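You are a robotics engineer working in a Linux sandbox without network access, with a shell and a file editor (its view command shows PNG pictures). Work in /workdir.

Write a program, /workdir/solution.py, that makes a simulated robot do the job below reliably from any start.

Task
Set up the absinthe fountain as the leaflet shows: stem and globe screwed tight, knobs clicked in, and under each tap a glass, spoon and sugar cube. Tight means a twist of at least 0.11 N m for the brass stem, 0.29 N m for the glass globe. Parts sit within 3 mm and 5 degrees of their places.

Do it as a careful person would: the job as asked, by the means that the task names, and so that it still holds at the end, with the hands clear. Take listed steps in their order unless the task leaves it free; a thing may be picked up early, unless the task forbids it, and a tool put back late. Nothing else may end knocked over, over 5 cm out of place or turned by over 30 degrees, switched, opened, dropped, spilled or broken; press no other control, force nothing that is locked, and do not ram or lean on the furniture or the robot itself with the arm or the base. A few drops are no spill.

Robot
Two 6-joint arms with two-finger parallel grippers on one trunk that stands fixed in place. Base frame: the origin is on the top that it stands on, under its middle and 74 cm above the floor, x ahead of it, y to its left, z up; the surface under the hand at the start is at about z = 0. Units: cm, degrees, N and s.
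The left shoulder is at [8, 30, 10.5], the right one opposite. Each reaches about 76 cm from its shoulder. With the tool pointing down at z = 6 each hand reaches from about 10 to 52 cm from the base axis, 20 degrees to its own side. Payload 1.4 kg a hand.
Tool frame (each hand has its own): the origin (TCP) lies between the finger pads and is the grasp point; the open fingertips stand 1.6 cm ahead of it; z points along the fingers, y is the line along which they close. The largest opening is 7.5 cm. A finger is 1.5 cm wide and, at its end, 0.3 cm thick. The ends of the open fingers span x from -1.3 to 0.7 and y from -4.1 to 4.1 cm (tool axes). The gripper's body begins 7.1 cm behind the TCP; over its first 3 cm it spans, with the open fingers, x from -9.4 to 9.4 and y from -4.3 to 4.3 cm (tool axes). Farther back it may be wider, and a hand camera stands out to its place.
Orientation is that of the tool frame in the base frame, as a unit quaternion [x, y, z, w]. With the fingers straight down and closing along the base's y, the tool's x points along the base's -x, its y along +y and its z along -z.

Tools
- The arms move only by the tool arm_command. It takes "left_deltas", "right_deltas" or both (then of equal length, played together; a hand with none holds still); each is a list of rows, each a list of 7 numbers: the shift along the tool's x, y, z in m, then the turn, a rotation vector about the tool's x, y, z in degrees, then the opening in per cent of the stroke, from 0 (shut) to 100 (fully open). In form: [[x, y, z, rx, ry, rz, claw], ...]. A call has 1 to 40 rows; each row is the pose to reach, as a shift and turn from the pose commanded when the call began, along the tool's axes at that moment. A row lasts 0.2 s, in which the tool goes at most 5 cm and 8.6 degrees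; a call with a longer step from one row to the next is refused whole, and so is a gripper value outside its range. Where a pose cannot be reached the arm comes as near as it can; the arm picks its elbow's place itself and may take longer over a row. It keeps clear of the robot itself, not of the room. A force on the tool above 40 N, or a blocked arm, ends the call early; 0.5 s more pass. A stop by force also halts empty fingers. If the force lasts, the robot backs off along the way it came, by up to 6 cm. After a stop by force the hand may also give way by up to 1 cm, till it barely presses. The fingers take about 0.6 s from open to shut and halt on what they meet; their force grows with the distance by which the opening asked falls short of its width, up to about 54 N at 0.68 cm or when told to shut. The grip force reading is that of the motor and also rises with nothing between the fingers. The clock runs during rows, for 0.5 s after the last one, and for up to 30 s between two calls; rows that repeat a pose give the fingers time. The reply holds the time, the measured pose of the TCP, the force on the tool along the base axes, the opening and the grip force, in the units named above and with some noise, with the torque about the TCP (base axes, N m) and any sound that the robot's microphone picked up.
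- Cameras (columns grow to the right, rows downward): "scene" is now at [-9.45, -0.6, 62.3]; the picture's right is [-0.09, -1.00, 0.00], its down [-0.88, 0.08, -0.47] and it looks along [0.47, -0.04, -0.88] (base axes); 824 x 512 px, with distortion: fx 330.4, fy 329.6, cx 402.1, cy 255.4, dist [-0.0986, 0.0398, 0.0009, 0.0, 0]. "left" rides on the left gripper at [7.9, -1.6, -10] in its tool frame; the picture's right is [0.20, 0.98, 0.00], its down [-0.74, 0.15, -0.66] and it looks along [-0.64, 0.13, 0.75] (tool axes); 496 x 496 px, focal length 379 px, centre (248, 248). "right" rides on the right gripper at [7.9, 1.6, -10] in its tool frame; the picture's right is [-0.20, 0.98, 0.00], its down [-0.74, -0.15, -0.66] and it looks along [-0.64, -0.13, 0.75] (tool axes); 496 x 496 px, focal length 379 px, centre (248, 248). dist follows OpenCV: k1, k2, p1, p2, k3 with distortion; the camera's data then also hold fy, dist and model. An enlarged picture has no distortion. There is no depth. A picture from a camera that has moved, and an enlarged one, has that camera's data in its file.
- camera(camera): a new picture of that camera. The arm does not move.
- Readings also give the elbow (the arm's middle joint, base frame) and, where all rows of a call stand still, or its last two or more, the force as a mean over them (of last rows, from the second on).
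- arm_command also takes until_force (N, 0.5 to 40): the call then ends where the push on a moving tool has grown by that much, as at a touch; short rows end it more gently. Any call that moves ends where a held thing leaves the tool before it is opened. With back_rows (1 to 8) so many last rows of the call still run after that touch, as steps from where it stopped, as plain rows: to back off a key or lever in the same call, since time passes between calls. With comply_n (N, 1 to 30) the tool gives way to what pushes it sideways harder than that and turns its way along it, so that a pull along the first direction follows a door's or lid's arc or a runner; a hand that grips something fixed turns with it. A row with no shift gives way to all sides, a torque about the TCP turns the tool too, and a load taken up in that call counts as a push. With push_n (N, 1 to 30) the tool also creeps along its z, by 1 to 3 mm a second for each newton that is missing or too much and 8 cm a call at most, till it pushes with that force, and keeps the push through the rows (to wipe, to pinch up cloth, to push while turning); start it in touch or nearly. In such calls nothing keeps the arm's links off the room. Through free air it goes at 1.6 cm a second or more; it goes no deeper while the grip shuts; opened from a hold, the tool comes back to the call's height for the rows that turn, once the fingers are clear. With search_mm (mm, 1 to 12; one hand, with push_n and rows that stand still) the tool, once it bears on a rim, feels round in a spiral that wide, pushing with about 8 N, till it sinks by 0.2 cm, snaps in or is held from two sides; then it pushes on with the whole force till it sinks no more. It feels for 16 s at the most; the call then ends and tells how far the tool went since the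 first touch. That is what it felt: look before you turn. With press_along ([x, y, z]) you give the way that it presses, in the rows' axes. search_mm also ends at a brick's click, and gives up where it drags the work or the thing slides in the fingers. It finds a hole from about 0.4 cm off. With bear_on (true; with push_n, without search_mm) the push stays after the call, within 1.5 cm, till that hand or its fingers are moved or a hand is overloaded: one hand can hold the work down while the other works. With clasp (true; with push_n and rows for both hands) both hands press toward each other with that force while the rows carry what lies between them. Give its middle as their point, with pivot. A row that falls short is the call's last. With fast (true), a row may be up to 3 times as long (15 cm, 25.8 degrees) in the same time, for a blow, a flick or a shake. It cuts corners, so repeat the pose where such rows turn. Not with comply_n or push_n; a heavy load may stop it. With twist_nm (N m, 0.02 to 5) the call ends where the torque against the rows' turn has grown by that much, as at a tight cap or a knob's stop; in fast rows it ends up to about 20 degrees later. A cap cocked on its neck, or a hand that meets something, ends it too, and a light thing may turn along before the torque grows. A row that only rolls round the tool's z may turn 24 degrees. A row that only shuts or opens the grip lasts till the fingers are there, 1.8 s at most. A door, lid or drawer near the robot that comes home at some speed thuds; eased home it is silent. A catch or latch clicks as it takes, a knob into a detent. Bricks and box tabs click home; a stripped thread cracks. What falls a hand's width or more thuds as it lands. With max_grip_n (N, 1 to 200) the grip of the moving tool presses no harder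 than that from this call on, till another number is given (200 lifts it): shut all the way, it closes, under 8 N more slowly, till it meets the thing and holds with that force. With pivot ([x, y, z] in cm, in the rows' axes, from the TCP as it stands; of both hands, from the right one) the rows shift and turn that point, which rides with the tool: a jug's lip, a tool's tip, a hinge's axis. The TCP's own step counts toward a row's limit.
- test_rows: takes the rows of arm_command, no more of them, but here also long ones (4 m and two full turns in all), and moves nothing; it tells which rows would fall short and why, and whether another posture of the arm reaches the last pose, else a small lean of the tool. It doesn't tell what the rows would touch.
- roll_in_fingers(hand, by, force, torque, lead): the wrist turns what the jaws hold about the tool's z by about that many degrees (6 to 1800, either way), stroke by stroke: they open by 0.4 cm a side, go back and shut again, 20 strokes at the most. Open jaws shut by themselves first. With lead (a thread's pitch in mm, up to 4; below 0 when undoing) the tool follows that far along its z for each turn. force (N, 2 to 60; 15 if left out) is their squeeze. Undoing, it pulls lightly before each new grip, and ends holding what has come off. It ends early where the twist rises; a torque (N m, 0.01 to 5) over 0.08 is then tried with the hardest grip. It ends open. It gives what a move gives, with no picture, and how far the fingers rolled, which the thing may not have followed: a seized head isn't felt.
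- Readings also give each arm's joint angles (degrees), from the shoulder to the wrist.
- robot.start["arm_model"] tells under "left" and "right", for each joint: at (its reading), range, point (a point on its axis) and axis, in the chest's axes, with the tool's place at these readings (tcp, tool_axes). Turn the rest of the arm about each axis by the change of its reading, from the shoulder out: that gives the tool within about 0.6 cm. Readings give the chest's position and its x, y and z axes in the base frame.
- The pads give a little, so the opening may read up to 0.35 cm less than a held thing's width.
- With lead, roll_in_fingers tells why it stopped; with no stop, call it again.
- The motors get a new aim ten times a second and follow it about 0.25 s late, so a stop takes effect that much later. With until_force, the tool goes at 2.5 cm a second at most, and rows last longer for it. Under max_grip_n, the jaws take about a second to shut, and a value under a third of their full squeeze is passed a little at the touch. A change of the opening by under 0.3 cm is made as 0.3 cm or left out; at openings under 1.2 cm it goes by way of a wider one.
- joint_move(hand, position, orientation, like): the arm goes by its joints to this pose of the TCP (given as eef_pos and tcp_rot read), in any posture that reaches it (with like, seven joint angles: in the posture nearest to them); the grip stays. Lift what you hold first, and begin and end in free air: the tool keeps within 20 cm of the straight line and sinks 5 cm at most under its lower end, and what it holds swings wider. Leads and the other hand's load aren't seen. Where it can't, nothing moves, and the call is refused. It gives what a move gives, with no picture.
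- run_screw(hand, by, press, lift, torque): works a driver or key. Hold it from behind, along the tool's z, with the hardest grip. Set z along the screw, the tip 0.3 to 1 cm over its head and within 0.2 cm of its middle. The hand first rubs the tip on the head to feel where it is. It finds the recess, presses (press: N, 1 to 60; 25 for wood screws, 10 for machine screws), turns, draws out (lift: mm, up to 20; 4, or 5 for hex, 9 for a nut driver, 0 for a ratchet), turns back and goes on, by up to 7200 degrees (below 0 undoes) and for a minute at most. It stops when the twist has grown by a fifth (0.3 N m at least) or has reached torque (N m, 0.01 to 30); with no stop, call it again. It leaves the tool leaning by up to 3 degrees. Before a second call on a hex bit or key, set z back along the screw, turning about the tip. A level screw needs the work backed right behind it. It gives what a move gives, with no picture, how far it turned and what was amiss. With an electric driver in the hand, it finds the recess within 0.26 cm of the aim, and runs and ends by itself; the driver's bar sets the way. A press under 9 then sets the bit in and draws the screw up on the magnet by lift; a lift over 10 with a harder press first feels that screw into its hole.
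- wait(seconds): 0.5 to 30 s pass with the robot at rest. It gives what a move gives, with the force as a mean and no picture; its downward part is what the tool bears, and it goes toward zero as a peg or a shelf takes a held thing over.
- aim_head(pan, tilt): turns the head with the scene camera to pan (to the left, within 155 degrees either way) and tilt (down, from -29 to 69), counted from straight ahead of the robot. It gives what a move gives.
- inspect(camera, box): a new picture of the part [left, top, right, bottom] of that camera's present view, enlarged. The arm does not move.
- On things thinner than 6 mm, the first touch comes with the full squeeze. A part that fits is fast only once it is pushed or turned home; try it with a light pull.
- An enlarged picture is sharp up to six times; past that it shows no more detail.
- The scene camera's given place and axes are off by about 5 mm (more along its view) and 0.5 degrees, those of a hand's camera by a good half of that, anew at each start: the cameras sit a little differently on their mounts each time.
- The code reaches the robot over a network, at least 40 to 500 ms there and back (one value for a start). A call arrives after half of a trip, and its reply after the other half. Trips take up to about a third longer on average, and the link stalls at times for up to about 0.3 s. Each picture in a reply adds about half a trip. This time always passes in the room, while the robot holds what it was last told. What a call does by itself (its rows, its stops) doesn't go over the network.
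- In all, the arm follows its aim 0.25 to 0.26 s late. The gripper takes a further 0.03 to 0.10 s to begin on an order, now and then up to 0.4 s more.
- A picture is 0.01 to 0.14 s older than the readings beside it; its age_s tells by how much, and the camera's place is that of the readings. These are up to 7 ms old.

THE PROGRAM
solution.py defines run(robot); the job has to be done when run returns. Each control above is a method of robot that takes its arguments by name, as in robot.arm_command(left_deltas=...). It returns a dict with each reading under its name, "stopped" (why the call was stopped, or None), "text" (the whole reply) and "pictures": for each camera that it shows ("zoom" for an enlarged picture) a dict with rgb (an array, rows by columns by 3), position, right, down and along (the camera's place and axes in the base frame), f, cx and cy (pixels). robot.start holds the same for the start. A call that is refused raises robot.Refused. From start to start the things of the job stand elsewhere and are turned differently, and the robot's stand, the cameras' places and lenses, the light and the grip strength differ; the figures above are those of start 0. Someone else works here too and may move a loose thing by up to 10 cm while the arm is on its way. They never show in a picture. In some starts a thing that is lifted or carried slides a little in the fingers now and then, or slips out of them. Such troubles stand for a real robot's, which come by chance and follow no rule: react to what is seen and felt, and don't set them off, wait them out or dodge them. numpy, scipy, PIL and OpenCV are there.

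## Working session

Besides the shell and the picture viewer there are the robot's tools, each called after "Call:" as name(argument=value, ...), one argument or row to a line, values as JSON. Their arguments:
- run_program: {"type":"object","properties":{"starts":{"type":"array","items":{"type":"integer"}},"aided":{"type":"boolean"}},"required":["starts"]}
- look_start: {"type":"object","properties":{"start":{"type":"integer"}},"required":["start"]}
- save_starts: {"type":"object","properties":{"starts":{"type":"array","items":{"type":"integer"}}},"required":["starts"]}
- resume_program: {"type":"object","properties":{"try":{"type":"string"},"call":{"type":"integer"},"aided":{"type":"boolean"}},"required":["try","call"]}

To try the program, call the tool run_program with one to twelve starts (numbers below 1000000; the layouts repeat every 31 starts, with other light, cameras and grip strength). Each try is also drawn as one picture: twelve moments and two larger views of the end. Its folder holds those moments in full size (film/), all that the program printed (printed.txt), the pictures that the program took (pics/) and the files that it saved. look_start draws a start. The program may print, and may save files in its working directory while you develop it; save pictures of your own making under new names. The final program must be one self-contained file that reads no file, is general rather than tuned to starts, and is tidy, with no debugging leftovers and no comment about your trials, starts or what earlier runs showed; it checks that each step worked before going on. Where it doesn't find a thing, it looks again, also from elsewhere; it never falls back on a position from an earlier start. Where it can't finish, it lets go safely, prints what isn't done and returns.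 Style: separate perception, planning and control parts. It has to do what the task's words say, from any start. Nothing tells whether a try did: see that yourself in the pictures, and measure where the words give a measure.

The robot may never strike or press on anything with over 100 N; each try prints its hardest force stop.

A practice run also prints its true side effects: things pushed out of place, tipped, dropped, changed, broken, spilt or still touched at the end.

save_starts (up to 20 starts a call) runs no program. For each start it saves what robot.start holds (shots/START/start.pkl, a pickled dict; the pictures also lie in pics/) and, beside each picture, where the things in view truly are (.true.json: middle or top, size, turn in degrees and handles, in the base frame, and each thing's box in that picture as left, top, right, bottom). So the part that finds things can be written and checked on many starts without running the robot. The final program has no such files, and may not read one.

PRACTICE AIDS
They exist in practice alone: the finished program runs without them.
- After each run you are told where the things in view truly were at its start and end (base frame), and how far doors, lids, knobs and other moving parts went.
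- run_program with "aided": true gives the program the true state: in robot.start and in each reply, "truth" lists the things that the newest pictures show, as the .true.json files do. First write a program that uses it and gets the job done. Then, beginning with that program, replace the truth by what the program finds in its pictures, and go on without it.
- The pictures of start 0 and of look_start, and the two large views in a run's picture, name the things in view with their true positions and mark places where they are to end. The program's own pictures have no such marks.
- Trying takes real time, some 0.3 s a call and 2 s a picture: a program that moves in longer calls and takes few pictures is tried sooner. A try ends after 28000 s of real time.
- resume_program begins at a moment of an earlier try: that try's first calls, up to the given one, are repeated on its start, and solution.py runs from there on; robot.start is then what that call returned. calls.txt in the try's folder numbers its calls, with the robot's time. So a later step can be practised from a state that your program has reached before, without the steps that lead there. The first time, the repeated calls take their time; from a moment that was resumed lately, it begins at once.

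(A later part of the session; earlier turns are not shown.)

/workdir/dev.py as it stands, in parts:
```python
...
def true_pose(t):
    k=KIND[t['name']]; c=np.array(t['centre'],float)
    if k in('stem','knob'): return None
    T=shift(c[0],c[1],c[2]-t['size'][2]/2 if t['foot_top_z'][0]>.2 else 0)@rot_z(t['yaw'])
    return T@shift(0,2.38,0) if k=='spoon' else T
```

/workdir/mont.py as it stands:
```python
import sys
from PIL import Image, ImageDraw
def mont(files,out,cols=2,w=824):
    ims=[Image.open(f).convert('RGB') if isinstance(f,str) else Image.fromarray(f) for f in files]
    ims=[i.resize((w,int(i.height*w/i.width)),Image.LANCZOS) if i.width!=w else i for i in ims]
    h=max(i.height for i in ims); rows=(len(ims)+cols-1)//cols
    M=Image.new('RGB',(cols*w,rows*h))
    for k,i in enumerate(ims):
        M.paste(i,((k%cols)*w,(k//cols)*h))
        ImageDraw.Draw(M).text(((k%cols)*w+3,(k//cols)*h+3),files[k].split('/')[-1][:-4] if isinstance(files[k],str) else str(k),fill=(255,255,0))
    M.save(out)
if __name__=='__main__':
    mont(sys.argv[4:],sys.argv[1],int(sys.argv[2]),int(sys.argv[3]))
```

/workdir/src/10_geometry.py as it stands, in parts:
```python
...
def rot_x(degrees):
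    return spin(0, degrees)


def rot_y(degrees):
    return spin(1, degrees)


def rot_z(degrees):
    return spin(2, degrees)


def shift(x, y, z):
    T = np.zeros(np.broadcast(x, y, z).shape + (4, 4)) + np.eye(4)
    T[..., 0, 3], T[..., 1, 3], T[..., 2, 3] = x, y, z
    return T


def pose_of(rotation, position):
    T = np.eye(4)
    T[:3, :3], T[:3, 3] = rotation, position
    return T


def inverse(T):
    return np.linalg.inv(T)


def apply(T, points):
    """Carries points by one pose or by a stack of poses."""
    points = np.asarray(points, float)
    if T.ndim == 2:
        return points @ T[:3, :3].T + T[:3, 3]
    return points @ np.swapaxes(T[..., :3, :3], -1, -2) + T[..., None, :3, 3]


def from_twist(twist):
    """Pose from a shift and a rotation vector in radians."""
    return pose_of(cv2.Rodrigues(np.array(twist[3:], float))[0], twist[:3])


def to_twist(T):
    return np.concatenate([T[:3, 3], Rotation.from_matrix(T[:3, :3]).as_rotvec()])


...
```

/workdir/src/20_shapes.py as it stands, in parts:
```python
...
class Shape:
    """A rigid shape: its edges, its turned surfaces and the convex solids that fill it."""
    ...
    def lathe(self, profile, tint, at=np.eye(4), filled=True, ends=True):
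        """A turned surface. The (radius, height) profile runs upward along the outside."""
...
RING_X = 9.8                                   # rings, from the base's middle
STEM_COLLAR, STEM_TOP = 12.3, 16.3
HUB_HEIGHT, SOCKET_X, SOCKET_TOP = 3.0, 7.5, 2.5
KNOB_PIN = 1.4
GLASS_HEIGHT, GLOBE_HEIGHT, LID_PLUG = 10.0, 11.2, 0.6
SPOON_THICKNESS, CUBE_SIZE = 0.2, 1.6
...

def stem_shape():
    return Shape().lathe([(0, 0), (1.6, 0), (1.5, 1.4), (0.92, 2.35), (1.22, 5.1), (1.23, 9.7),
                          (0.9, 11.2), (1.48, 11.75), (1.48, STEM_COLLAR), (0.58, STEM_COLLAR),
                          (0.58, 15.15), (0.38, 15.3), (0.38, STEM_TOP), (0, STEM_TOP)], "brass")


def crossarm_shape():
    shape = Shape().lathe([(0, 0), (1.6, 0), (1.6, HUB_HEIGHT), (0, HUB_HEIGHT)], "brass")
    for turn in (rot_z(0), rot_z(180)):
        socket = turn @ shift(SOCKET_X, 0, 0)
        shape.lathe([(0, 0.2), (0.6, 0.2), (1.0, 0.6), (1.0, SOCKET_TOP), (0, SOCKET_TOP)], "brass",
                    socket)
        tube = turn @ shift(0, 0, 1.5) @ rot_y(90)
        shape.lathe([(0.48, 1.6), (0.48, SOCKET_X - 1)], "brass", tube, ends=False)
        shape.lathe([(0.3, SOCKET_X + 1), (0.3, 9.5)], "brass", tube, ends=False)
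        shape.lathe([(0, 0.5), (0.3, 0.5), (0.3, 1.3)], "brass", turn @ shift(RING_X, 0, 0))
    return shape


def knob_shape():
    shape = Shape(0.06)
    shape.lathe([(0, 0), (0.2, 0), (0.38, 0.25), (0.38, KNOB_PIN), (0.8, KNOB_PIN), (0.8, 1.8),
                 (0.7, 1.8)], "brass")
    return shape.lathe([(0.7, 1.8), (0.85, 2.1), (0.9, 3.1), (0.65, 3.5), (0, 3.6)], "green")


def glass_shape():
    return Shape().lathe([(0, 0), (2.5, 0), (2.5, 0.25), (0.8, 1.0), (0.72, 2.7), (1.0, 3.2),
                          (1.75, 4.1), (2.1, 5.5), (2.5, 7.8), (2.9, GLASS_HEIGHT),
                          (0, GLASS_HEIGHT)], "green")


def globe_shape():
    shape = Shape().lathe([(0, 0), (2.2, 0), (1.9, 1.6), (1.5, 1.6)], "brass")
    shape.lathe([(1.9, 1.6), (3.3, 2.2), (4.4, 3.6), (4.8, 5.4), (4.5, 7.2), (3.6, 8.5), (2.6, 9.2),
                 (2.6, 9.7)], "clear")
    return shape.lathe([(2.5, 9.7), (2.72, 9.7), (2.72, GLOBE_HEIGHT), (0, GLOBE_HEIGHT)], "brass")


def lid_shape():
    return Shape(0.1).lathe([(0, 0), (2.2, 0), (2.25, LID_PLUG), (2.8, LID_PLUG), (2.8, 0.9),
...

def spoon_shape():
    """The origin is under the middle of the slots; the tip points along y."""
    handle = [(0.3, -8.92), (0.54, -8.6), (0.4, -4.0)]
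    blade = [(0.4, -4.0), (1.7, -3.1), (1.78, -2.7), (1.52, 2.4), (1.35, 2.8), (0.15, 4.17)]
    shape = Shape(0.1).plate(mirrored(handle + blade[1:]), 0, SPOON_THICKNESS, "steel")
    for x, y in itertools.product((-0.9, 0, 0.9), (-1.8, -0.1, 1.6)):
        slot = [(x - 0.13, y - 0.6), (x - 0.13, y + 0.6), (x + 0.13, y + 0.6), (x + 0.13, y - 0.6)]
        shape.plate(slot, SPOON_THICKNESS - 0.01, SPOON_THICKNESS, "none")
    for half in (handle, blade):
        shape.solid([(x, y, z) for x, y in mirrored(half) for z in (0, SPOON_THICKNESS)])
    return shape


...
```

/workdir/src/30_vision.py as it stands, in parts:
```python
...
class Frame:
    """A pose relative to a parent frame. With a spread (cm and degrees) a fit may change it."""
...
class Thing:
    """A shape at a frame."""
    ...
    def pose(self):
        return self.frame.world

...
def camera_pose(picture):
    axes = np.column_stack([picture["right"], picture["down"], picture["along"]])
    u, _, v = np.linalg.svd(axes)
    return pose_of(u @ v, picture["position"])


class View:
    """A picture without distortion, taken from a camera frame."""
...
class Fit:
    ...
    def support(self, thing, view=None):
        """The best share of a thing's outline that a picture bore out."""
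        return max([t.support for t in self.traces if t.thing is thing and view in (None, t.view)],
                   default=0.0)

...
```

View /workdir/pics/a.png

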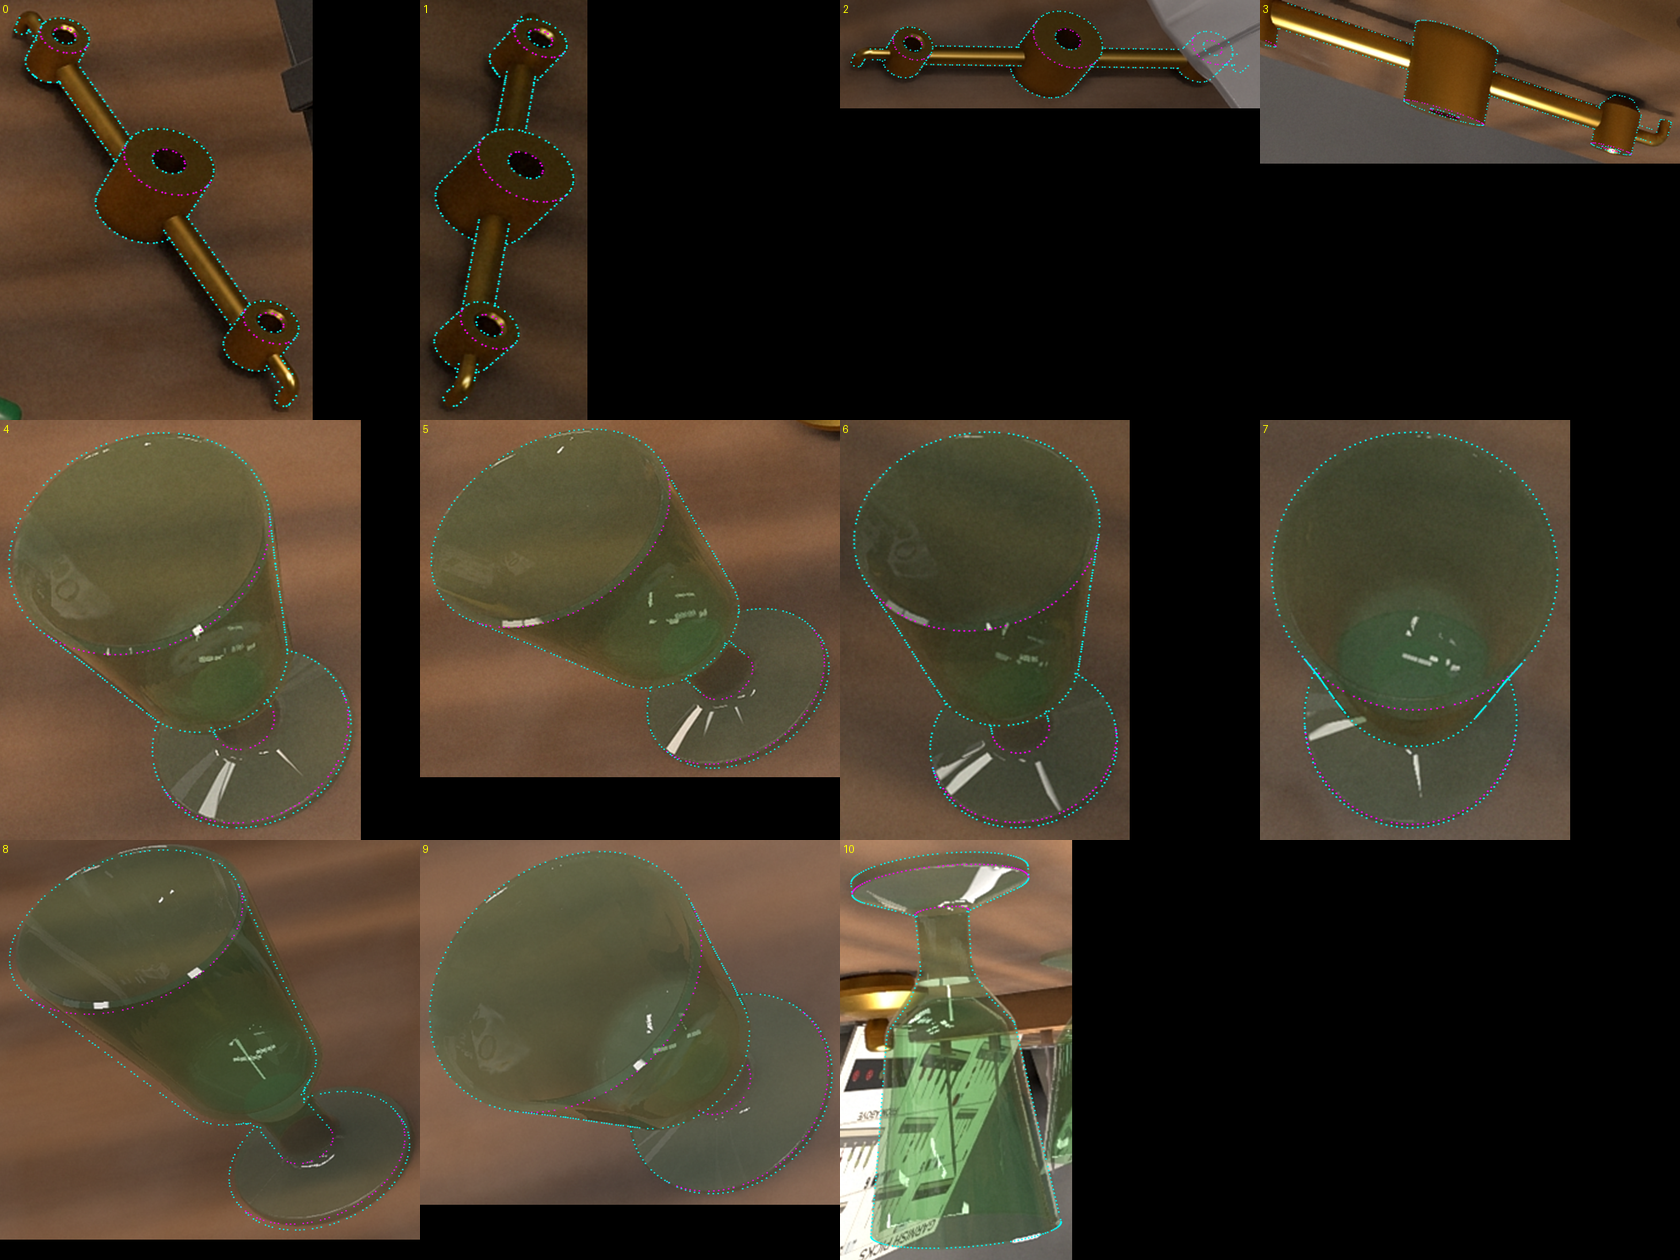

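View /workdir/pics/b.png

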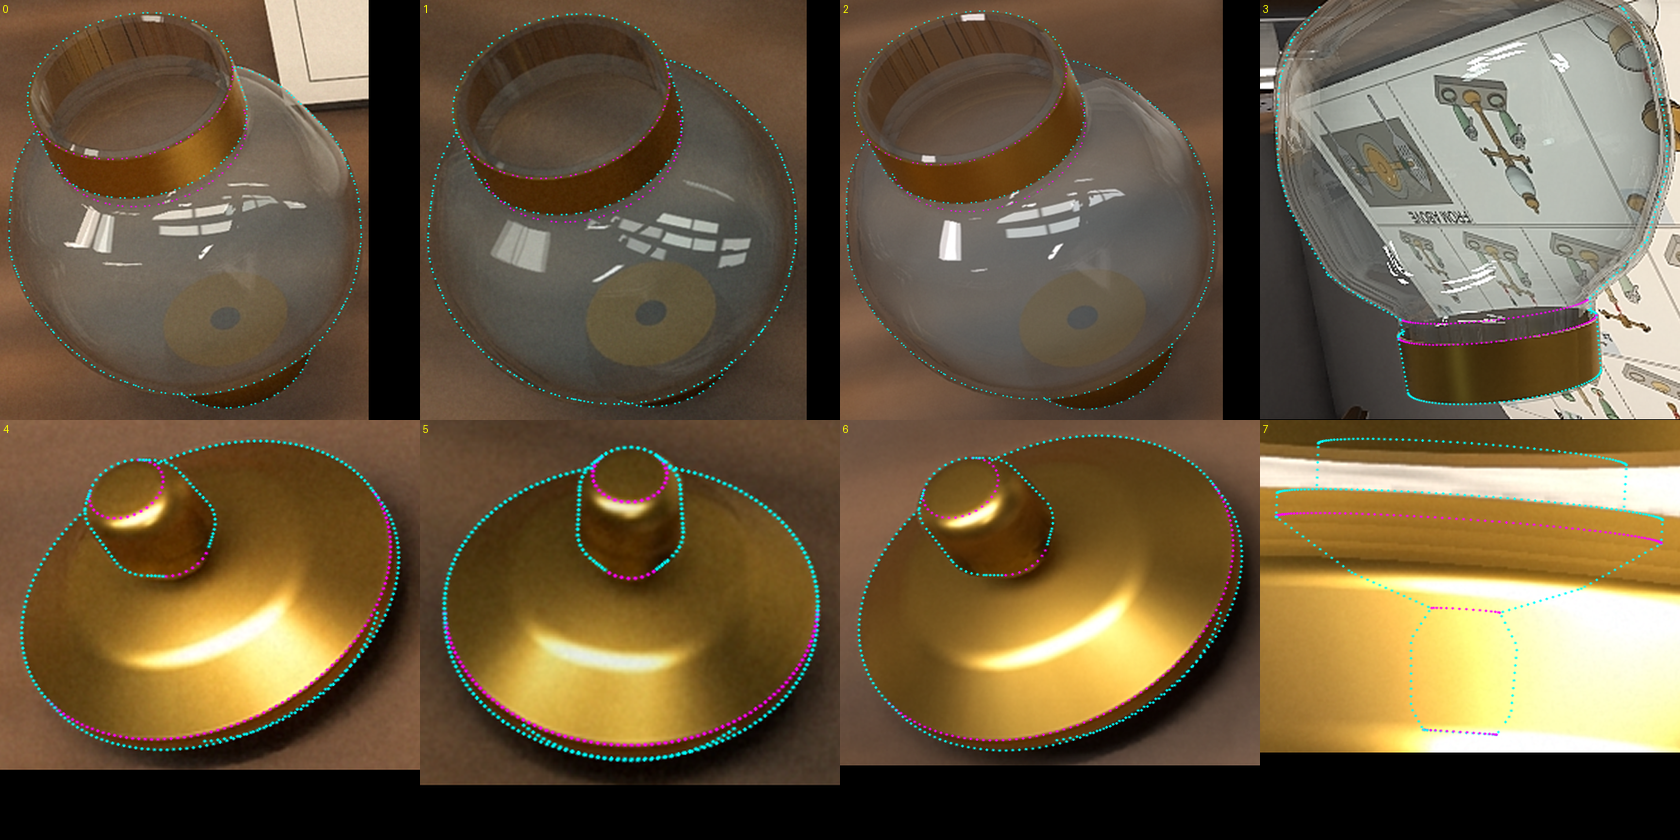

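```bash
cd /workdir; python - <<'E'
s=open('src/20_shapes.py').read()
a=s.index('def stem_shape'); b=s.index('def spoon_shape')
s=s[:a]+'''def stem_shape():
    return Shape().lathe([(0, 0), (1.58, 0), (1.49, 1.35), (0.89, 2.25), (1.22, 5.1), (1.21, 9.5),
                          (0.88, 11.05), (1.47, 11.77), (1.47, STEM_COLLAR), (0.58, STEM_COLLAR),
                          (0.58, 15.1), (0.36, 15.25), (0.36, STEM_TOP), (0, STEM_TOP)], "brass")


def crossarm_shape():
    shape = Shape().lathe([(0, 0), (1.64, 0), (1.64, HUB_HEIGHT), (0.61, HUB_HEIGHT), (0.61, 2.5)], "brass")
    for turn in (rot_z(0), rot_z(180)):
        shape.lathe([(0, 0.2), (0.55, 0.2), (0.99, 0.6), (0.99, SOCKET_TOP), (0.46, SOCKET_TOP),
                     (0.46, 2)], "brass", turn @ shift(SOCKET_X, 0, 0))
        tube = turn @ shift(0, 0, 1.2) @ rot_y(90)
        shape.lathe([(0.48, 1.6), (0.48, SOCKET_X - 1)], "brass", tube, ends=False)
        shape.lathe([(0.28, SOCKET_X + 1), (0.28, 9.5)], "brass", tube, ends=False)
        shape.lathe([(0, 0.25), (0.28, 0.25), (0.28, 0.9)], "brass", turn @ shift(RING_X, 0, 0))
    return shape


def knob_shape():
    shape = Shape(0.06)
    shape.lathe([(0, 0), (0.28, 0), (0.38, 0.17), (0.38, KNOB_PIN), (0.78, KNOB_PIN), (0.78, 1.8),
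                 (0.7, 1.8)], "brass")
    return shape.lathe([(0.7, 1.8), (0.87, 2.15), (0.86, 3.3), (0.65, 3.55), (0, 3.6)], "green")


def glass_shape():
    return Shape().lathe([(0, 0), (2.48, 0), (2.48, 0.3), (0.76, 0.92), (0.72, 2.5), (1.18, 3.3),
                          (1.87, 4.1), (2.1, 5.5), (2.5, 7.8), (2.9, GLASS_HEIGHT),
                          (0, GLASS_HEIGHT)], "green")


def globe_shape():
    shape = Shape().lathe([(0, 0), (2.12, 0), (1.9, 1.6), (1.5, 1.6)], "brass")
    shape.lathe([(1.9, 1.6), (3.1, 2.2), (3.9, 2.9), (4.3, 3.6), (4.77, 5.4), (4.72, 6.3), (4.15, 7.9),
                 (3.5, 8.5), (2.54, 9.2), (2.54, 9.7)], "clear")
    return shape.lathe([(2.5, 9.7), (2.68, 9.7), (2.68, GLOBE_HEIGHT), (0, GLOBE_HEIGHT)], "brass")


def lid_shape():
    return Shape(0.1).lathe([(0, 0), (2.22, 0), (2.22, LID_PLUG), (2.8, LID_PLUG), (2.8, 1.0),
                             (1.7, 1.7), (0.5, 2.1), (0.78, 2.55), (0.75, 3.5), (0.54, 3.8), (0, 3.8)],
                            "brass")


'''+s[b:]
s=s.replace('STEM_COLLAR, STEM_TOP = 12.3, 16.3','STEM_COLLAR, STEM_TOP = 12.25, 16.3').replace('3.0, 7.5, 2.5','3.0, 7.5, 2.4').replace('10.0, 11.2, 0.6','10.0, 11.2, 0.7')
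open('src/20_shapes.py','w').write(s)
E
cat > exp/g1.py <<'E'
from dev import *
res={}
for s in (3,10,1):
    truth,scene,heads,out=pickle.load(open(f'runs/006_start{s}/out.pkl','rb'))
    base=Thing('base',Frame(true_pose(truth[0])))
    L=[]
    for h,T,q,cmd,z,k in out:
        C=camera_pose(z); F=Frame(C,(1.2,2.5)); f=Fit([(View(z,F),base)],least_support=.3)
        L.append(dict(h=h,T=T,q=q,cmd=cmd,k=k,C=C,F=F.pose,cov=F.posterior,sup=f.support(base)))
    res[s]=L
    for z in heads+[scene[1]]:
        C=camera_pose(z); F=Frame(C,(.8,.8)); f=Fit([(View(z,F),base)])
        print(s,'head',C[:3,3],to_twist(inverse(C)@F.pose)*[1,1,1,57.3,57.3,57.3],'shift at base',apply(F.pose@inverse(C),base.position)-base.position)
pickle.dump(res,open('pics/g1.pkl','wb'))
for s in res:
  for l in res[s]:
    if l['k']=='r' and s!=1:
        E=to_twist(inverse(l['T'])@l['F']@inverse(l['C'])@l['T'])*[1,1,1,57.3,57.3,57.3]
        print(s,l['h'][0],np.round(l['q']).astype(int),E,'%.2f'%l['sup'])
E
python exp/g1.py
```

```text
3 head [-8.82  0.73 62.94] [ 0.02  0.24 -0.87  0.52 -0.23  0.18] shift at base [-0.14  0.27  0.91]
3 head [-9.41 -2.95 62.94] [ 0.12  0.26 -0.86  0.49 -0.31  0.24] shift at base [-0.02  0.33  1.02]
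3 head [-7.7  -1.33 64.59] [ 0.02  0.18 -0.88  0.48 -0.2   0.19] shift at base [-0.16  0.32  0.84]
3 head [-9.81 -0.99 62.01] [ 0.1   0.34 -0.84  0.56 -0.32  0.22] shift at base [-0.02  0.28  1.04]
3 head [-8.88 -1.14 62.93] [ 0.02  0.27 -0.87  0.52 -0.23  0.21] shift at base [-0.08  0.3   0.97]
3 head [-8.88 -1.14 62.94] [ 0.08  0.25 -0.86  0.51 -0.28  0.21] shift at base [-0.08  0.3   0.97]
10 head [-9.82  4.12 63.19] [ 0.36  0.11  0.93 -0.1   0.08 -0.26] shift at base [ 0.61 -0.18 -0.79]
10 head [-8.58  0.47 63.19] [ 0.21  0.09  0.95 -0.09  0.15 -0.19] shift at base [ 0.4  -0.4  -0.89]
10 head [-7.89  2.73 64.86] [ 0.37  0.06  0.91 -0.09  0.05 -0.22] shift at base [ 0.69 -0.31 -0.67]
10 head [-9.85  2.07 62.21] [ 0.27  0.1   0.97 -0.1   0.13 -0.2 ] shift at base [ 0.39 -0.3  -0.92]
10 head [-8.96  2.37 63.18] [ 0.38  0.08  0.93 -0.1   0.04 -0.22] shift at base [ 0.52 -0.3  -0.84]
10 head [-8.96  2.38 63.19] [ 0.31  0.1   0.96 -0.09  0.09 -0.23] shift at base [ 0.52 -0.29 -0.85]
1 head [-8.97 -0.21 62.74] [-0.41 -0.31 -0.27  0.26 -0.11 -0.32] shift at base [0.42 0.51 0.54]
1 head [-10.02  -3.7   62.74] [-0.46 -0.31 -0.29  0.27 -0.02 -0.31] shift at base [0.49 0.2  0.49]
1 head [-8.08 -2.38 64.35] [-0.43 -0.39 -0.28  0.24 -0.03 -0.36] shift at base [0.39 0.22 0.56]
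1 head [-10.22  -1.74  61.83] [-0.52 -0.24 -0.26  0.28 -0.05 -0.3 ] shift at base [0.53 0.47 0.49]
1 head [-9.27 -2.02 62.74] [-0.46 -0.38 -0.27  0.2  -0.05 -0.32] shift at base [0.47 0.37 0.52]
1 head [-9.27 -2.03 62.74] [-0.46 -0.35 -0.27  0.23 -0.05 -0.32] shift at base [0.48 0.37 0.52]
3 l [-61  -8  95  69  -4 -16] [ 0.88 -0.85 -0.23  0.13  0.46  0.6 ] 0.83
3 l [-55 -12 109  46  -5   9] [ 0.8  -0.86 -0.39  0.67  0.13  1.03] 0.83
3 l [-47   7  95  46   5 -66] [ 0.9  -0.06 -0.29  0.25  0.7   0.94] 0.82
3 l [-48 -17 107  49   0  84] [ 0.14 -0.58 -0.28  0.29 -0.59  0.85] 0.84
3 l [-48  11  72  81   4  -5] [ 0.64 -0.59 -0.24  0.41  0.28  0.45] 0.81
3 l [-59 -20 106  67 -11   5] [ 0.68 -0.91 -0.46  0.46  0.45  0.61] 0.78
3 l [-29   6  93  64  22  85] [ 0.3  -0.57 -0.42 -0.17 -0.29  0.66] 0.85
3 l [-42  -4  89  81  19  49] [ 0.2  -0.69 -0.69  0.62  0.27 -0.02] 0.81
3 l [-55  -6 103  64  -6 -30] [ 0.96 -0.59 -0.32  0.16  0.48  0.35] 0.82
3 l [-40 -32 124  58  14  55] [ 0.4  -0.79 -0.52  0.36 -0.23  0.69] 0.81
3 l [-35   2  84  76  19  35] [ 0.36 -0.66 -0.46  0.65  0.09  0.54] 0.85
3 l [-33   6  93  61  36  56] [ 0.5  -0.63 -0.35  0.35 -0.43  0.68] 0.86
3 l [-34 -24 123  48  11  33] [ 0.68 -0.6  -0.52  0.48 -0.25  0.64] 0.78
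3 l [-61 -19 109  59  -9   6] [ 0.72 -0.85 -0.38  0.53  0.41  0.74] 0.84
3 l [-40 -18 110  61  15 -30] [ 0.99 -0.62 -0.4   0.27  0.2   0.78] 0.85
3 l [-63  -1  96  57  -2 -22] [ 1.   -0.66 -0.19  0.14  0.66  0.61] 0.83
3 l [-45  13  78  75  17  78] [ 0.27 -0.63 -0.17  0.05 -0.34  0.63] 0.83
3 l [-25 -10 100  70  23  71] [ 0.31 -0.59 -0.46  0.04 -0.51  0.76] 0.85
3 l [-60 -13 109  52   6   5] [ 0.8  -0.81 -0.41  0.44  0.72  0.59] 0.84
3 l [-46 -38 120  62  10 -23] [ 1.1  -0.81 -0.52  0.17  0.2   0.81] 0.86
3 l [-52   8  72  81   0 111] [-0.01 -0.33 -0.25  0.02 -0.22  0.57] 0.82
3 l [-40   2  86  70  18  40] [ 0.47 -0.71 -0.26  0.45 -0.16  0.74] 0.85
3 r [66  2 96 70 14 26] [ 0.28 -1.41  0.23  3.4   2.42 -3.72] 0.81
3 r [ 52   7  88  77  -1 -18] [ 0.79 -0.77 -0.19  0.56  4.06 -2.91] 0.81
3 r [ 60 -18 118  45  20  41] [ 0.1  -1.49  0.51  3.62  1.85 -4.16] 0.85
3 r [ 48 -11  94  76   5  26] [ 0.33 -0.99  0.08  3.39  2.4  -3.35] 0.83
3 r [  5 -11 106  82 -32 -75] [ 0.21  0.25 -0.38 -2.35  2.72 -0.85] 0.82
3 r [ 29  13  75  81  -9 -54] [ 0.75 -0.03 -0.19 -1.32  3.39 -2.21] 0.69
3 r [ 50 -28 108  74   7   9] [ 0.52 -0.88 -0.22  2.54  3.9  -2.98] 0.79
3 r [ 15 -16 110  73 -33 -80] [ 0.58  0.2  -0.03 -2.64  2.05 -0.98] 0.84
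3 r [ 46 -19 104  72   9   5] [ 0.56 -0.89 -0.    2.18  3.59 -3.32] 0.81
3 r [40 10 86 77 10 49] [-0.23 -0.89  0.05  3.58  1.17 -3.7 ] 0.82
3 r [ 43 -27 124  45  -5  -2] [ 0.91 -1.03  0.12  1.7   3.85 -2.47] 0.83
3 r [ 24  -8  97  80 -10 -92] [ 0.34  0.43 -0.09 -3.    1.7  -2.47] 0.72
3 r [ 51 -23 108  74   2 -45] [ 1.11 -0.38 -0.13 -1.72  3.84 -2.77] 0.79
3 r [ 38 -16 104  81   4   9] [ 0.32 -0.7  -0.33  2.39  3.42 -3.05] 0.70
3 r [  2  -9 108  69 -35 -80] [ 0.29  0.18  0.12 -2.6   2.01 -0.91] 0.81
3 r [ 55 -16 112  67  18  51] [-0.14 -1.27  0.34  3.84  0.69 -3.84] 0.82
3 r [ 34 -35 124  69  -7  29] [ 0.32 -0.93  0.11  3.47  1.92 -2.47] 0.78
3 r [ 23  -3  94  77 -22 -91] [ 0.51  0.38 -0.04 -3.15  1.7  -1.79] 0.78
3 r [ 58 -26 110  79  15  31] [ 0.3  -1.12  0.13  3.64  2.11 -3.55] 0.79
3 r [35  6 85 80  2  4] [ 0.24 -0.74 -0.18  1.94  3.59 -3.08] 0.79
3 r [ 25 -12 100  81 -11 -70] [ 0.59  0.06 -0.11 -2.82  2.65 -2.25] 0.83
3 r [ 12   8  90  75 -29 -51] [ 0.5  -0.02 -0.11 -1.11  3.08 -1.37] 0.83
10 l [-50 -23 106  73   0  -7] [ 0.09 -0.21  0.44 -1.    1.01  0.55] 0.82
10 l [-42 -26 120  50   2  20] [ 0.15 -0.28  0.42 -0.27  1.27  0.83] 0.83
10 l [-77 -19 106  76 -35 -46] [ 0.18 -0.15  0.5  -1.01  0.13  1.21] 0.84
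10 l [-32 -28 113  56  10  97] [-0.37 -0.26  0.5   0.83  0.88  0.87] 0.83
10 l [-38  -2  86  81   7   5] [-0.05 -0.05  0.44 -0.43  1.13  0.38] 0.78
10 l [-43 -35 113  73  -3  19] [ 0.03 -0.23  0.26 -0.26  1.28  0.6 ] 0.76
10 l [-15  -1 100  71  26 100] [-0.22 -0.24  0.36  0.43  1.1   0.44] 0.80
10 l [-47   7  86  79  -2 -23] [-0.01 -0.07  0.5  -0.85  0.61  0.47] 0.76
10 l [-43 -20 114  66  -2 -18] [ 0.19 -0.21  0.42 -0.82  0.64  0.72] 0.79
10 l [-11 -39 125  74  26  83] [-0.17 -0.55 -0.16  0.41  1.51  0.25] 0.79
10 l [-57  -4  97  74 -16 -50] [ 0.2  -0.05  0.59 -0.88 -0.08  0.75] 0.82
10 l [-19  -1  99  72  39  73] [ 0.03 -0.23  0.54  0.25  1.11  0.46] 0.83
10 l [-62 -11  92  76  -2 -16] [ 0.11 -0.21  0.62 -1.11  0.98  0.7 ] 0.81
10 l [-11 -31 125  59  22  54] [ 0.06 -0.25  0.35  0.28  1.02  0.38] 0.69
10 l [-47 -34 117  65  -2  17] [ 0.07 -0.22  0.35 -0.25  1.39  0.68] 0.82
10 l [-19 -26 114  72  23 -11] [ 0.17 -0.22  0.38 -0.74  0.67  0.42] 0.83
10 l [-55 -16 109  60   1 -15] [ 0.16 -0.11  0.52 -1.06  1.09  0.61] 0.82
10 l [-54  -7  91  74   0 -39] [ 0.3  -0.08  0.66 -0.94  0.2   0.99] 0.83
10 l [-34   1  91  77  19  89] [-0.16 -0.22  0.54  0.57  1.24  0.55] 0.84
10 l [ -6 -14 101  80  29  91] [-0.21 -0.35  0.37  0.22  0.91  0.68] 0.83
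10 l [-62 -10 100  74 -14 -27] [ 0.19 -0.18  0.58 -1.12  0.48  0.73] 0.78
10 l [-50 -28 118  60  11  14] [ 0.07 -0.23  0.31 -0.37  1.76  0.46] 0.81
10 r [ 48  -5 103  55   8   7] [ 0.41 -0.42 -0.32  0.84 -0.37 -1.16] 0.84
10 r [ 30 -30 125  51 -32 -13] [ 0.46 -0.27 -0.28  1.01 -0.01 -1.59] 0.85
10 r [ 24 -13 105  77 -31 -99] [ 0.3  -0.34 -0.32  0.13  0.81 -1.56] 0.85
10 r [ 48  -8  91  77  -9 -35] [ 0.29 -0.37 -0.29  0.83  0.36 -1.21] 0.82
10 r [ 60  22  69  81   0 -10] [ 0.27 -0.41 -0.08  0.91  0.1  -0.96] 0.81
10 r [ 76 -30 125  57  33   2] [ 0.32 -0.11 -0.46  1.09  0.14 -1.29] 0.76
10 r [ 28 -21 109  77 -31 -27] [ 0.41 -0.22 -0.26  1.19  0.1  -1.51] 0.84
10 r [ 47  -7  90  81  -8 -60] [ 0.2  -0.56 -0.75 -0.14  0.91 -0.88] 0.83
10 r [59  3 82 77  8 37] [ 0.48 -0.27 -0.14  0.8  -0.85 -1.18] 0.85
10 r [ 25 -12 107  70 -28 -52] [ 0.31 -0.33 -0.34  0.72  0.56 -1.42] 0.82
10 r [ 65 -14 100  70  13  22] [ 0.44 -0.11 -0.23  1.06 -0.46 -1.22] 0.85
10 r [ 38 -19 100  78  -1 -20] [ 0.27 -0.19 -0.53  0.95  0.02 -1.36] 0.73
10 r [ 34 -12 108  61 -27 -59] [ 0.29 -0.33 -0.55  0.33  0.85 -1.32] 0.84
10 r [59 -6 93 71 15 18] [ 0.4  -0.29 -0.23  0.74 -0.45 -1.27] 0.85
10 r [ 57 -14 116  40   4  10] [ 0.48 -0.25 -0.32  0.84 -0.09 -1.54] 0.84
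10 r [ 40   0  89  77  -6 -77] [ 0.08 -0.38 -0.3   0.43  0.84 -1.45] 0.76
10 r [ 30 -24 100  81 -18 -32] [ 0.25 -0.19 -0.49  1.03  0.3  -1.45] 0.80
10 r [ 64 -10  99  71   6 -32] [ 0.25 -0.23 -0.27  0.75  0.46 -1.19] 0.81
10 r [ 29 -13 100  73 -22  -8] [ 0.39 -0.25 -0.38  1.1  -0.15 -1.45] 0.83
10 r [52 -4 95 80  6 24] [ 0.4  -0.28 -0.26  0.87 -0.65 -0.88] 0.79
10 r [ 21  -9 109  58 -30 -59] [ 0.31 -0.35 -0.28  0.57  0.57 -1.53] 0.84
10 r [ 55 -23 118  62   1  48] [ 0.56 -0.43 -0.13  0.58 -1.22 -1.15] 0.83
```

```bash
cd /workdir; cat > exp/g2.py <<'E'
from dev import *
from scipy.optimize import least_squares
res=pickle.load(open('pics/g1.pkl','rb'))
SIDE={'left':1,'right':-1}
def frames(h,q):
    F0=shift(6,30*SIDE[h],10.5)@rot_z(q[0]); F1=F0@shift(2,0,0)@rot_y(q[1]); F2=F1@shift(0,0,26.4)@rot_y(q[2]); F3=F2@shift(-6,0,24.5)@rot_y(q[3])
    F4=F3@shift(0,0,7.4)@rot_x(q[4]); F5=F4@rot_z(q[5]); return [F0,F1,F2,F3,F4,F5,F5@shift(4.4,0,16.63)]
AX=[2,1,1,1,0,2]
def torques(F):
    pts=[(apply(F[1],[0,0,13]),1.5,1),(apply(F[2],[-5,0,12]),1.0,2),(apply(F[3],[0,0,4]),.45,3),(apply(F[4],[0,0,3]),.4,4),(apply(F[5],[.5,0,7]),.7,5)]
    return np.array([sum(np.cross(p-F[j][:3,3],[0,0,-9.81*m])@F[j][:3,AX[j]]/100 for p,m,l in pts if l>=j) for j in range(6)])
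for s in res:
  for h in SIDE:
    L=[l for l in res[s] if l['h']==h and l['sup']>.7]
    print(s,h,len(L),'fk check',np.mean([gap(frames(h,l['q'])[-1],l['T']) for l in L],0))
    for l in L: l['tau']=torques(frames(h,l['q'])); l['W']=np.linalg.cholesky(np.linalg.inv(l['cov']))
    def err(p,l):
        q=l['q']+p[:6]+l['tau']*np.r_[0,p[12:17]]
        C=shift(*p[17:20])@from_twist(np.r_[0,0,0,p[20:22]/57.3,0])@frames(h,q)[-1]@inverse(frames(h,l['q'])[-1])@l['C']@from_twist(p[6:12]*[1,1,1,1/57.3,1/57.3,1/57.3])
        return to_twist(inverse(l['F'])@C)
    for name,sig in (('offs',np.r_[[2]*6,[.3]*3,[.4]*3,[1e-4]*10]),('offs+sag',np.r_[[2]*6,[.3]*3,[.4]*3,[.5,.5,1,1,1],[1e-4]*5]),('+base',np.r_[[2]*6,[.3]*3,[.4]*3,[.5,.5,1,1,1],[.3]*3,.5,.5])):
        r=least_squares(lambda p:np.concatenate([l['W'].T@err(p,l) for l in L if l['k']=='r']+[p/sig*3]),np.zeros(22),loss='soft_l1',f_scale=3)
        B=np.array([0,0,0.])
        E=np.array([to_twist(inverse(l['T'])@l['F']@from_twist(err(r.x,l))@inverse(l['F'])@l['T'])*[1,1,1,57.3,57.3,57.3] for l in L])
        print('  ',name,r.x[:6],r.x[6:12],r.x[12:17],r.x[17:],'rms',np.sqrt((E**2).mean(0)),'cost',round(r.cost))
E
python exp/g2.py
```

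```text
3 left 36 fk check [0.03 0.1 ]
   offs [ 0.25  0.61  0.06 -0.03  1.23  0.52] [-0.26 -0.02 -0.9   0.03 -0.03  0.13] [ 0.  0. -0. -0.  0.] [-0.  0.  0.  0. -0.] rms [0.17 0.21 0.1  0.6  0.46 0.46] cost 395
   offs+sag [ 0.31 -0.06 -0.42  0.01  1.29  0.55] [-0.28 -0.04 -0.72  0.25 -0.    0.16] [0.05 0.11 0.1  0.36 0.02] [ 0.  0.  0.  0. -0.] rms [0.15 0.17 0.1  0.51 0.39 0.41] cost 347
   +base [ 0.1   0.29 -0.13 -0.48  1.43  0.28] [-0.23 -0.17 -0.62  0.18 -0.08  0.05] [0.02 0.11 0.11 0.38 0.05] [ 0.13  0.33 -0.21  0.3  -0.99] rms [0.09 0.09 0.1  0.16 0.16 0.14] cost 201
3 right 34 fk check [0.03 0.09]
   offs [-0.51  1.06 -0.79  2.93  1.34 -3.1 ] [ 0.07  0.37  0.2   0.5  -0.18 -0.46] [-0.  0.  0. -0.  0.] [ 0.  0.  0. -0. -0.] rms [0.16 0.22 0.15 0.39 0.3  0.16] cost 1197
   offs+sag [-0.43  1.87 -3.31  3.14  1.5  -3.06] [ 0.03  0.18  0.16  0.48 -0.05 -0.19] [-0.1   0.36  0.15 -1.32 -0.01] [ 0.  0.  0. -0. -0.] rms [0.12 0.13 0.12 0.23 0.31 0.17] cost 761
   +base [ 0.17 -0.41  1.77  2.98  1.25 -2.49] [ 0.08  0.13 -0.19 -0.09 -0.02 -0.19] [ 0.05 -0.2   0.63  0.72  0.05] [ 1.29  0.32 -0.22 -0.21 -0.38] rms [0.08 0.1  0.13 0.27 0.28 0.18] cost 275
10 left 35 fk check [0.04 0.1 ]
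   offs [-0.11  0.78 -0.15  0.4  -0.23  0.4 ] [-0.11  0.03  0.21  0.35  0.04  0.06] [-0.  0.  0. -0. -0.] [ 0. -0.  0.  0. -0.] rms [0.15 0.16 0.11 0.52 0.46 0.41] cost 359
   offs+sag [-0.13  0.81 -1.08  0.57 -0.25  0.39] [-0.11 -0.06  0.28  0.33  0.05  0.07] [-0.01  0.13  0.1   0.11 -0.01] [ 0. -0. -0.  0. -0.] rms [0.14 0.16 0.11 0.47 0.43 0.37] cost 312
   +base [-0.1   0.03  0.3   0.29 -0.15  0.32] [-0.06 -0.02  0.13  0.26 -0.08 -0.05] [0.02 0.03 0.08 0.01 0.07] [ 0.28 -0.14 -0.41  0.4  -0.62] rms [0.07 0.08 0.13 0.2  0.18 0.17] cost 207
10 right 36 fk check [0.03 0.1 ]
   offs [-0.05  0.03  0.44 -0.46  0.27 -1.26] [-0.28  0.22 -0.48  0.08 -0.11 -0.08] [ 0.  0.  0. -0.  0.] [ 0. -0.  0. -0. -0.] rms [0.13 0.2  0.21 0.49 0.36 0.19] cost 364
   offs+sag [-0.06 -0.42 -1.51  0.09  0.27 -1.25] [-0.32  0.06 -0.22  0.2  -0.05 -0.02] [ 0.05  0.27  0.18  0.84 -0.03] [ 0. -0.  0. -0. -0.] rms [0.13 0.21 0.17 0.53 0.35 0.18] cost 284
   +base [-0.04 -0.57  0.14 -0.6   0.17 -1.09] [-0.42 -0.01 -0.27  0.03  0.07  0.12] [ 0.04  0.11  0.23  0.67 -0.02] [ 0.08 -0.08 -0.21 -0.43 -0.74] rms [0.06 0.1  0.19 0.22 0.26 0.14] cost 173
1 left 36 fk check [0.03 0.09]
   offs [1.31 1.14 0.01 1.8  1.01 1.36] [ 0.25  0.23  0.02 -0.26 -0.17 -0.16] [-0.  0.  0. -0. -0.] [ 0.  0. -0.  0. -0.] rms [0.09 0.15 0.17 0.38 0.28 0.23] cost 583
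   offs+sag [ 1.28  0.94 -1.13  2.1   0.98  1.33] [ 0.25  0.1   0.16 -0.25 -0.16 -0.15] [ 0.02  0.15  0.18  0.46 -0.08] [ 0.  0.  0.  0. -0.] rms [0.09 0.13 0.17 0.33 0.27 0.22] cost 566
   +base [ 0.28  0.03 -0.13  2.04  1.42  0.33] [ 0.11  0.16  0.13 -0.16 -0.03 -0.06] [ 0.04  0.06  0.29  0.42 -0.01] [ 0.95  0.32 -0.51  0.39 -0.65] rms [0.07 0.12 0.2  0.24 0.24 0.2 ] cost 284
1 right 34 fk check [0.03 0.09]
   offs [ 1.46  0.02  0.95 -2.81  0.6  -0.25] [ 0.79  0.31 -0.62  0.2  -0.29 -0.78] [ 0. -0. -0.  0. -0.] [-0.  0.  0. -0. -0.] rms [0.2  0.18 0.36 0.38 0.71 0.36] cost 965
   offs+sag [ 1.18 -0.85  0.54 -2.08  0.25 -0.56] [ 0.8   0.14 -0.24  0.35 -0.3  -0.74] [ 0.1  -0.    0.17  1.88 -0.02] [-0.  0. -0. -0. -0.] rms [0.17 0.18 0.36 0.45 0.68 0.34] cost 833
   +base [-0.47  0.05  0.33 -2.76  0.68 -2.14] [ 0.46  0.05 -0.38  0.06  0.19 -0.05] [0.05 0.04 0.14 0.33 0.01] [-1.15  0.47  0.02 -0.43 -0.36] rms [0.05 0.07 0.31 0.27 0.48 0.29] cost 292
```

```bash
cd /workdir; cat > exp/g3.py <<'E'
from dev import *
res=pickle.load(open('pics/g1.pkl','rb'))
for s,h in ((3,'left'),(3,'right'),(10,'right')):
    L=[l for l in res[s] if l['h']==h]; l0=L[11]
    print(s,h,'rest error (mm, deg)',np.sqrt(np.mean([np.square(np.r_[(l['T'][:3,3]-l['cmd'][:3,3])*10,gap(l['T'],l['cmd'])[1]]) for l in L if l['k']=='r'],0)))
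    tcp=lambda l:(l['F']@inverse(l['C'])@l['T'])[:3,3]
    for l in L[12:26]: print('  cmd',(l['cmd']-l0['cmd'])[:3,3]*10,'read',(l['T']-l0['T'])[:3,3]*10,'seen',(tcp(l)-tcp(l0))*10,'ang %.2f'%gap(l['T'],l0['T'])[1])
E
python exp/g3.py
python - <<'E'
from dev import *
ims=[]
for s in range(8):
    st=pickle.load(open(f'shots/{s}/start.pkl','rb')); p=st['pictures']['right']; ims.append(p['rgb'])
    T=pose_of(Rotation.from_quat(st['right_tcp_rot']).as_matrix(),st['right_eef_pos']); print((inverse(T)@camera_pose(p))[:3,2:].T.ravel(),p['f'],p['cx'],p['cy'])
mont(ims,'pics/a.png',4,420)
E
```

```text
3 left rest error (mm, deg) [1.06 1.27 1.32 0.49]
  cmd [1. 0. 0.] read [ 0.3  0.1 -0.8] seen [ 0.1   0.06 -1.03] ang 0.00
  cmd [2. 0. 0.] read [ 1.2  0.4 -2.3] seen [ 0.99  0.4  -2.39] ang 0.16
  cmd [3. 0. 0.] read [ 2.7  1.1 -3.2] seen [ 2.72  0.9  -3.29] ang 0.16
  cmd [1. 0. 0.] read [ 2.2  0.7 -3.2] seen [ 2.67  1.02 -3.35] ang 0.26
  cmd [0. 0. 0.] read [ 1.8  1.2 -3.9] seen [ 2.02  1.31 -4.03] ang 0.32
  cmd [0. 1. 0.] read [ 1.9  1.3 -3.9] seen [ 2.08  1.31 -4.03] ang 0.32
  cmd [0. 2. 0.] read [ 1.4  2.3 -4.9] seen [ 1.31  1.97 -5.16] ang 0.52
  cmd [0. 4. 0.] read [ 2.   3.1 -4.6] seen [ 1.81  2.9  -4.6 ] ang 0.36
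  cmd [0. 2. 0.] read [ 1.4  2.8 -4.4] seen [ 1.78  3.15 -4.34] ang 0.36
  cmd [0. 0. 0.] read [ 0.8  1.9 -4.3] seen [ 1.81  3.09 -4.48] ang 0.32
  cmd [0. 0. 1.] read [ 0.4  1.3 -4.2] seen [ 1.54  2.54 -4.5 ] ang 0.32
  cmd [0. 0. 3.] read [ 0.4  1.3 -3.5] seen [ 1.19  1.96 -3.56] ang 0.32
  cmd [0. 0. 1.] read [ 0.4  1.1 -4. ] seen [ 1.58  2.28 -4.5 ] ang 0.32
  cmd [0. 0. 0.] read [ 0.8  1.1 -4. ] seen [ 1.72  2.19 -4.38] ang 0.25
3 right rest error (mm, deg) [1.13 1.01 0.9  0.53]
  cmd [1. 0. 0.] read [1.7 0.9 0.3] seen [1.82 0.87 0.24] ang 0.16
  cmd [2. 0. 0.] read [ 2.8  1.  -0.3] seen [ 3.31  1.26 -0.22] ang 0.00
  cmd [3. 0. 0.] read [ 3.4  0.5 -0.9] seen [ 3.59  0.54 -0.75] ang 0.16
  cmd [1. 0. 0.] read [ 3.2  0.8 -0.8] seen [ 3.23  0.46 -1.04] ang 0.16
  cmd [0. 0. 0.] read [ 2.8  1.3 -0.6] seen [ 3.24  0.78 -1.01] ang 0.19
  cmd [0. 1. 0.] read [ 2.9  1.3 -0.6] seen [ 3.06  0.71 -0.77] ang 0.19
  cmd [0. 2. 0.] read [ 2.6  2.1 -0.5] seen [ 2.98  0.54 -0.62] ang 0.16
  cmd [0. 4. 0.] read [1.7 3.9 0. ] seen [ 2.44  2.48 -0.1 ] ang 0.11
  cmd [0. 2. 0.] read [2.  3.1 0.2] seen [2.2  2.13 0.02] ang 0.20
  cmd [0. 0. 0.] read [2.6 1.6 0.4] seen [3.23 1.7  0.08] ang 0.11
  cmd [0. 0. 1.] read [1.9 1.5 0.1] seen [ 2.27  1.27 -0.18] ang 0.26
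  cmd [0. 0. 3.] read [2.  1.7 2.7] seen [2.75 1.08 2.65] ang 0.15
  cmd [0. 0. 1.] read [1.9 1.1 2. ] seen [2.69 1.17 2.05] ang 0.16
  cmd [0. 0. 0.] read [1.9 1.6 1.2] seen [2.94 1.41 1.16] ang 0.16
10 right rest error (mm, deg) [0.94 1.03 0.88 0.39]
  cmd [1. 0. 0.] read [ 0.5 -0.5 -0.1] seen [ 0.83 -0.8   0.64] ang 0.00
  cmd [2. 0. 0.] read [ 0.9 -1.1  0. ] seen [ 1.14 -1.42  1.28] ang 0.00
  cmd [3. 0. 0.] read [ 1.5 -1.3 -0.6] seen [ 1.86 -1.99 -0.02] ang 0.16
  cmd [1. 0. 0.] read [ 1.  -0.7 -0.5] seen [ 1.87 -1.92 -0.02] ang 0.29
  cmd [0. 0. 0.] read [ 0.5 -0.4 -0.2] seen [ 1.38 -1.44  0.18] ang 0.22
  cmd [0. 1. 0.] read [ 0.5 -0.4 -0.2] seen [ 1.35 -1.32  0.4 ] ang 0.22
  cmd [0. 2. 0.] read [-0.6  0.8 -0.3] seen [ 0.06 -0.05 -0.45] ang 0.30
  cmd [0. 4. 0.] read [-1.4  2.5 -0.5] seen [-0.58  1.26  0.47] ang 0.44
  cmd [0. 2. 0.] read [-0.7  1.4 -0.6] seen [-0.56  1.16  0.44] ang 0.41
  cmd [0. 0. 0.] read [-0.9  0.4 -0.6] seen [-0.4   0.33 -0.03] ang 0.32
  cmd [0. 0. 1.] read [-0.8  0.4 -0.5] seen [-0.29  0.45  0.17] ang 0.32
  cmd [0. 0. 3.] read [-1.3 -0.6  1. ] seen [-0.75 -0.9   1.21] ang 0.41
  cmd [0. 0. 1.] read [-1.3 -0.5  1. ] seen [-0.69 -0.88  1.8 ] ang 0.41
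  cmd [0. 0. 0.] read [-1.2 -1.2  0.3] seen [-1.12 -1.44  0.74] ang 0.41
[ -0.64  -0.13   0.75   8.01   1.75 -10.1 ] 378.9 248.0 248.0
[ -0.64  -0.13   0.75   7.8    1.59 -10.1 ] 378.9 248.0 248.0
[ -0.64  -0.13   0.75   7.87   1.73 -10.09] 378.9 248.0 248.0
[ -0.64  -0.13   0.75   7.83   1.72 -10.11] 378.9 248.0 248.0
[ -0.64  -0.13   0.75   7.85   1.73 -10.09] 378.9 248.0 248.0
[ -0.64  -0.13   0.75   7.75   1.55 -10.16] 378.9 248.0 248.0
[ -0.64  -0.13   0.75   7.79   1.54 -10.15] 378.9 248.0 248.0
[ -0.64  -0.13   0.75   7.76   1.67 -10.15] 378.9 248.0 248.0
```

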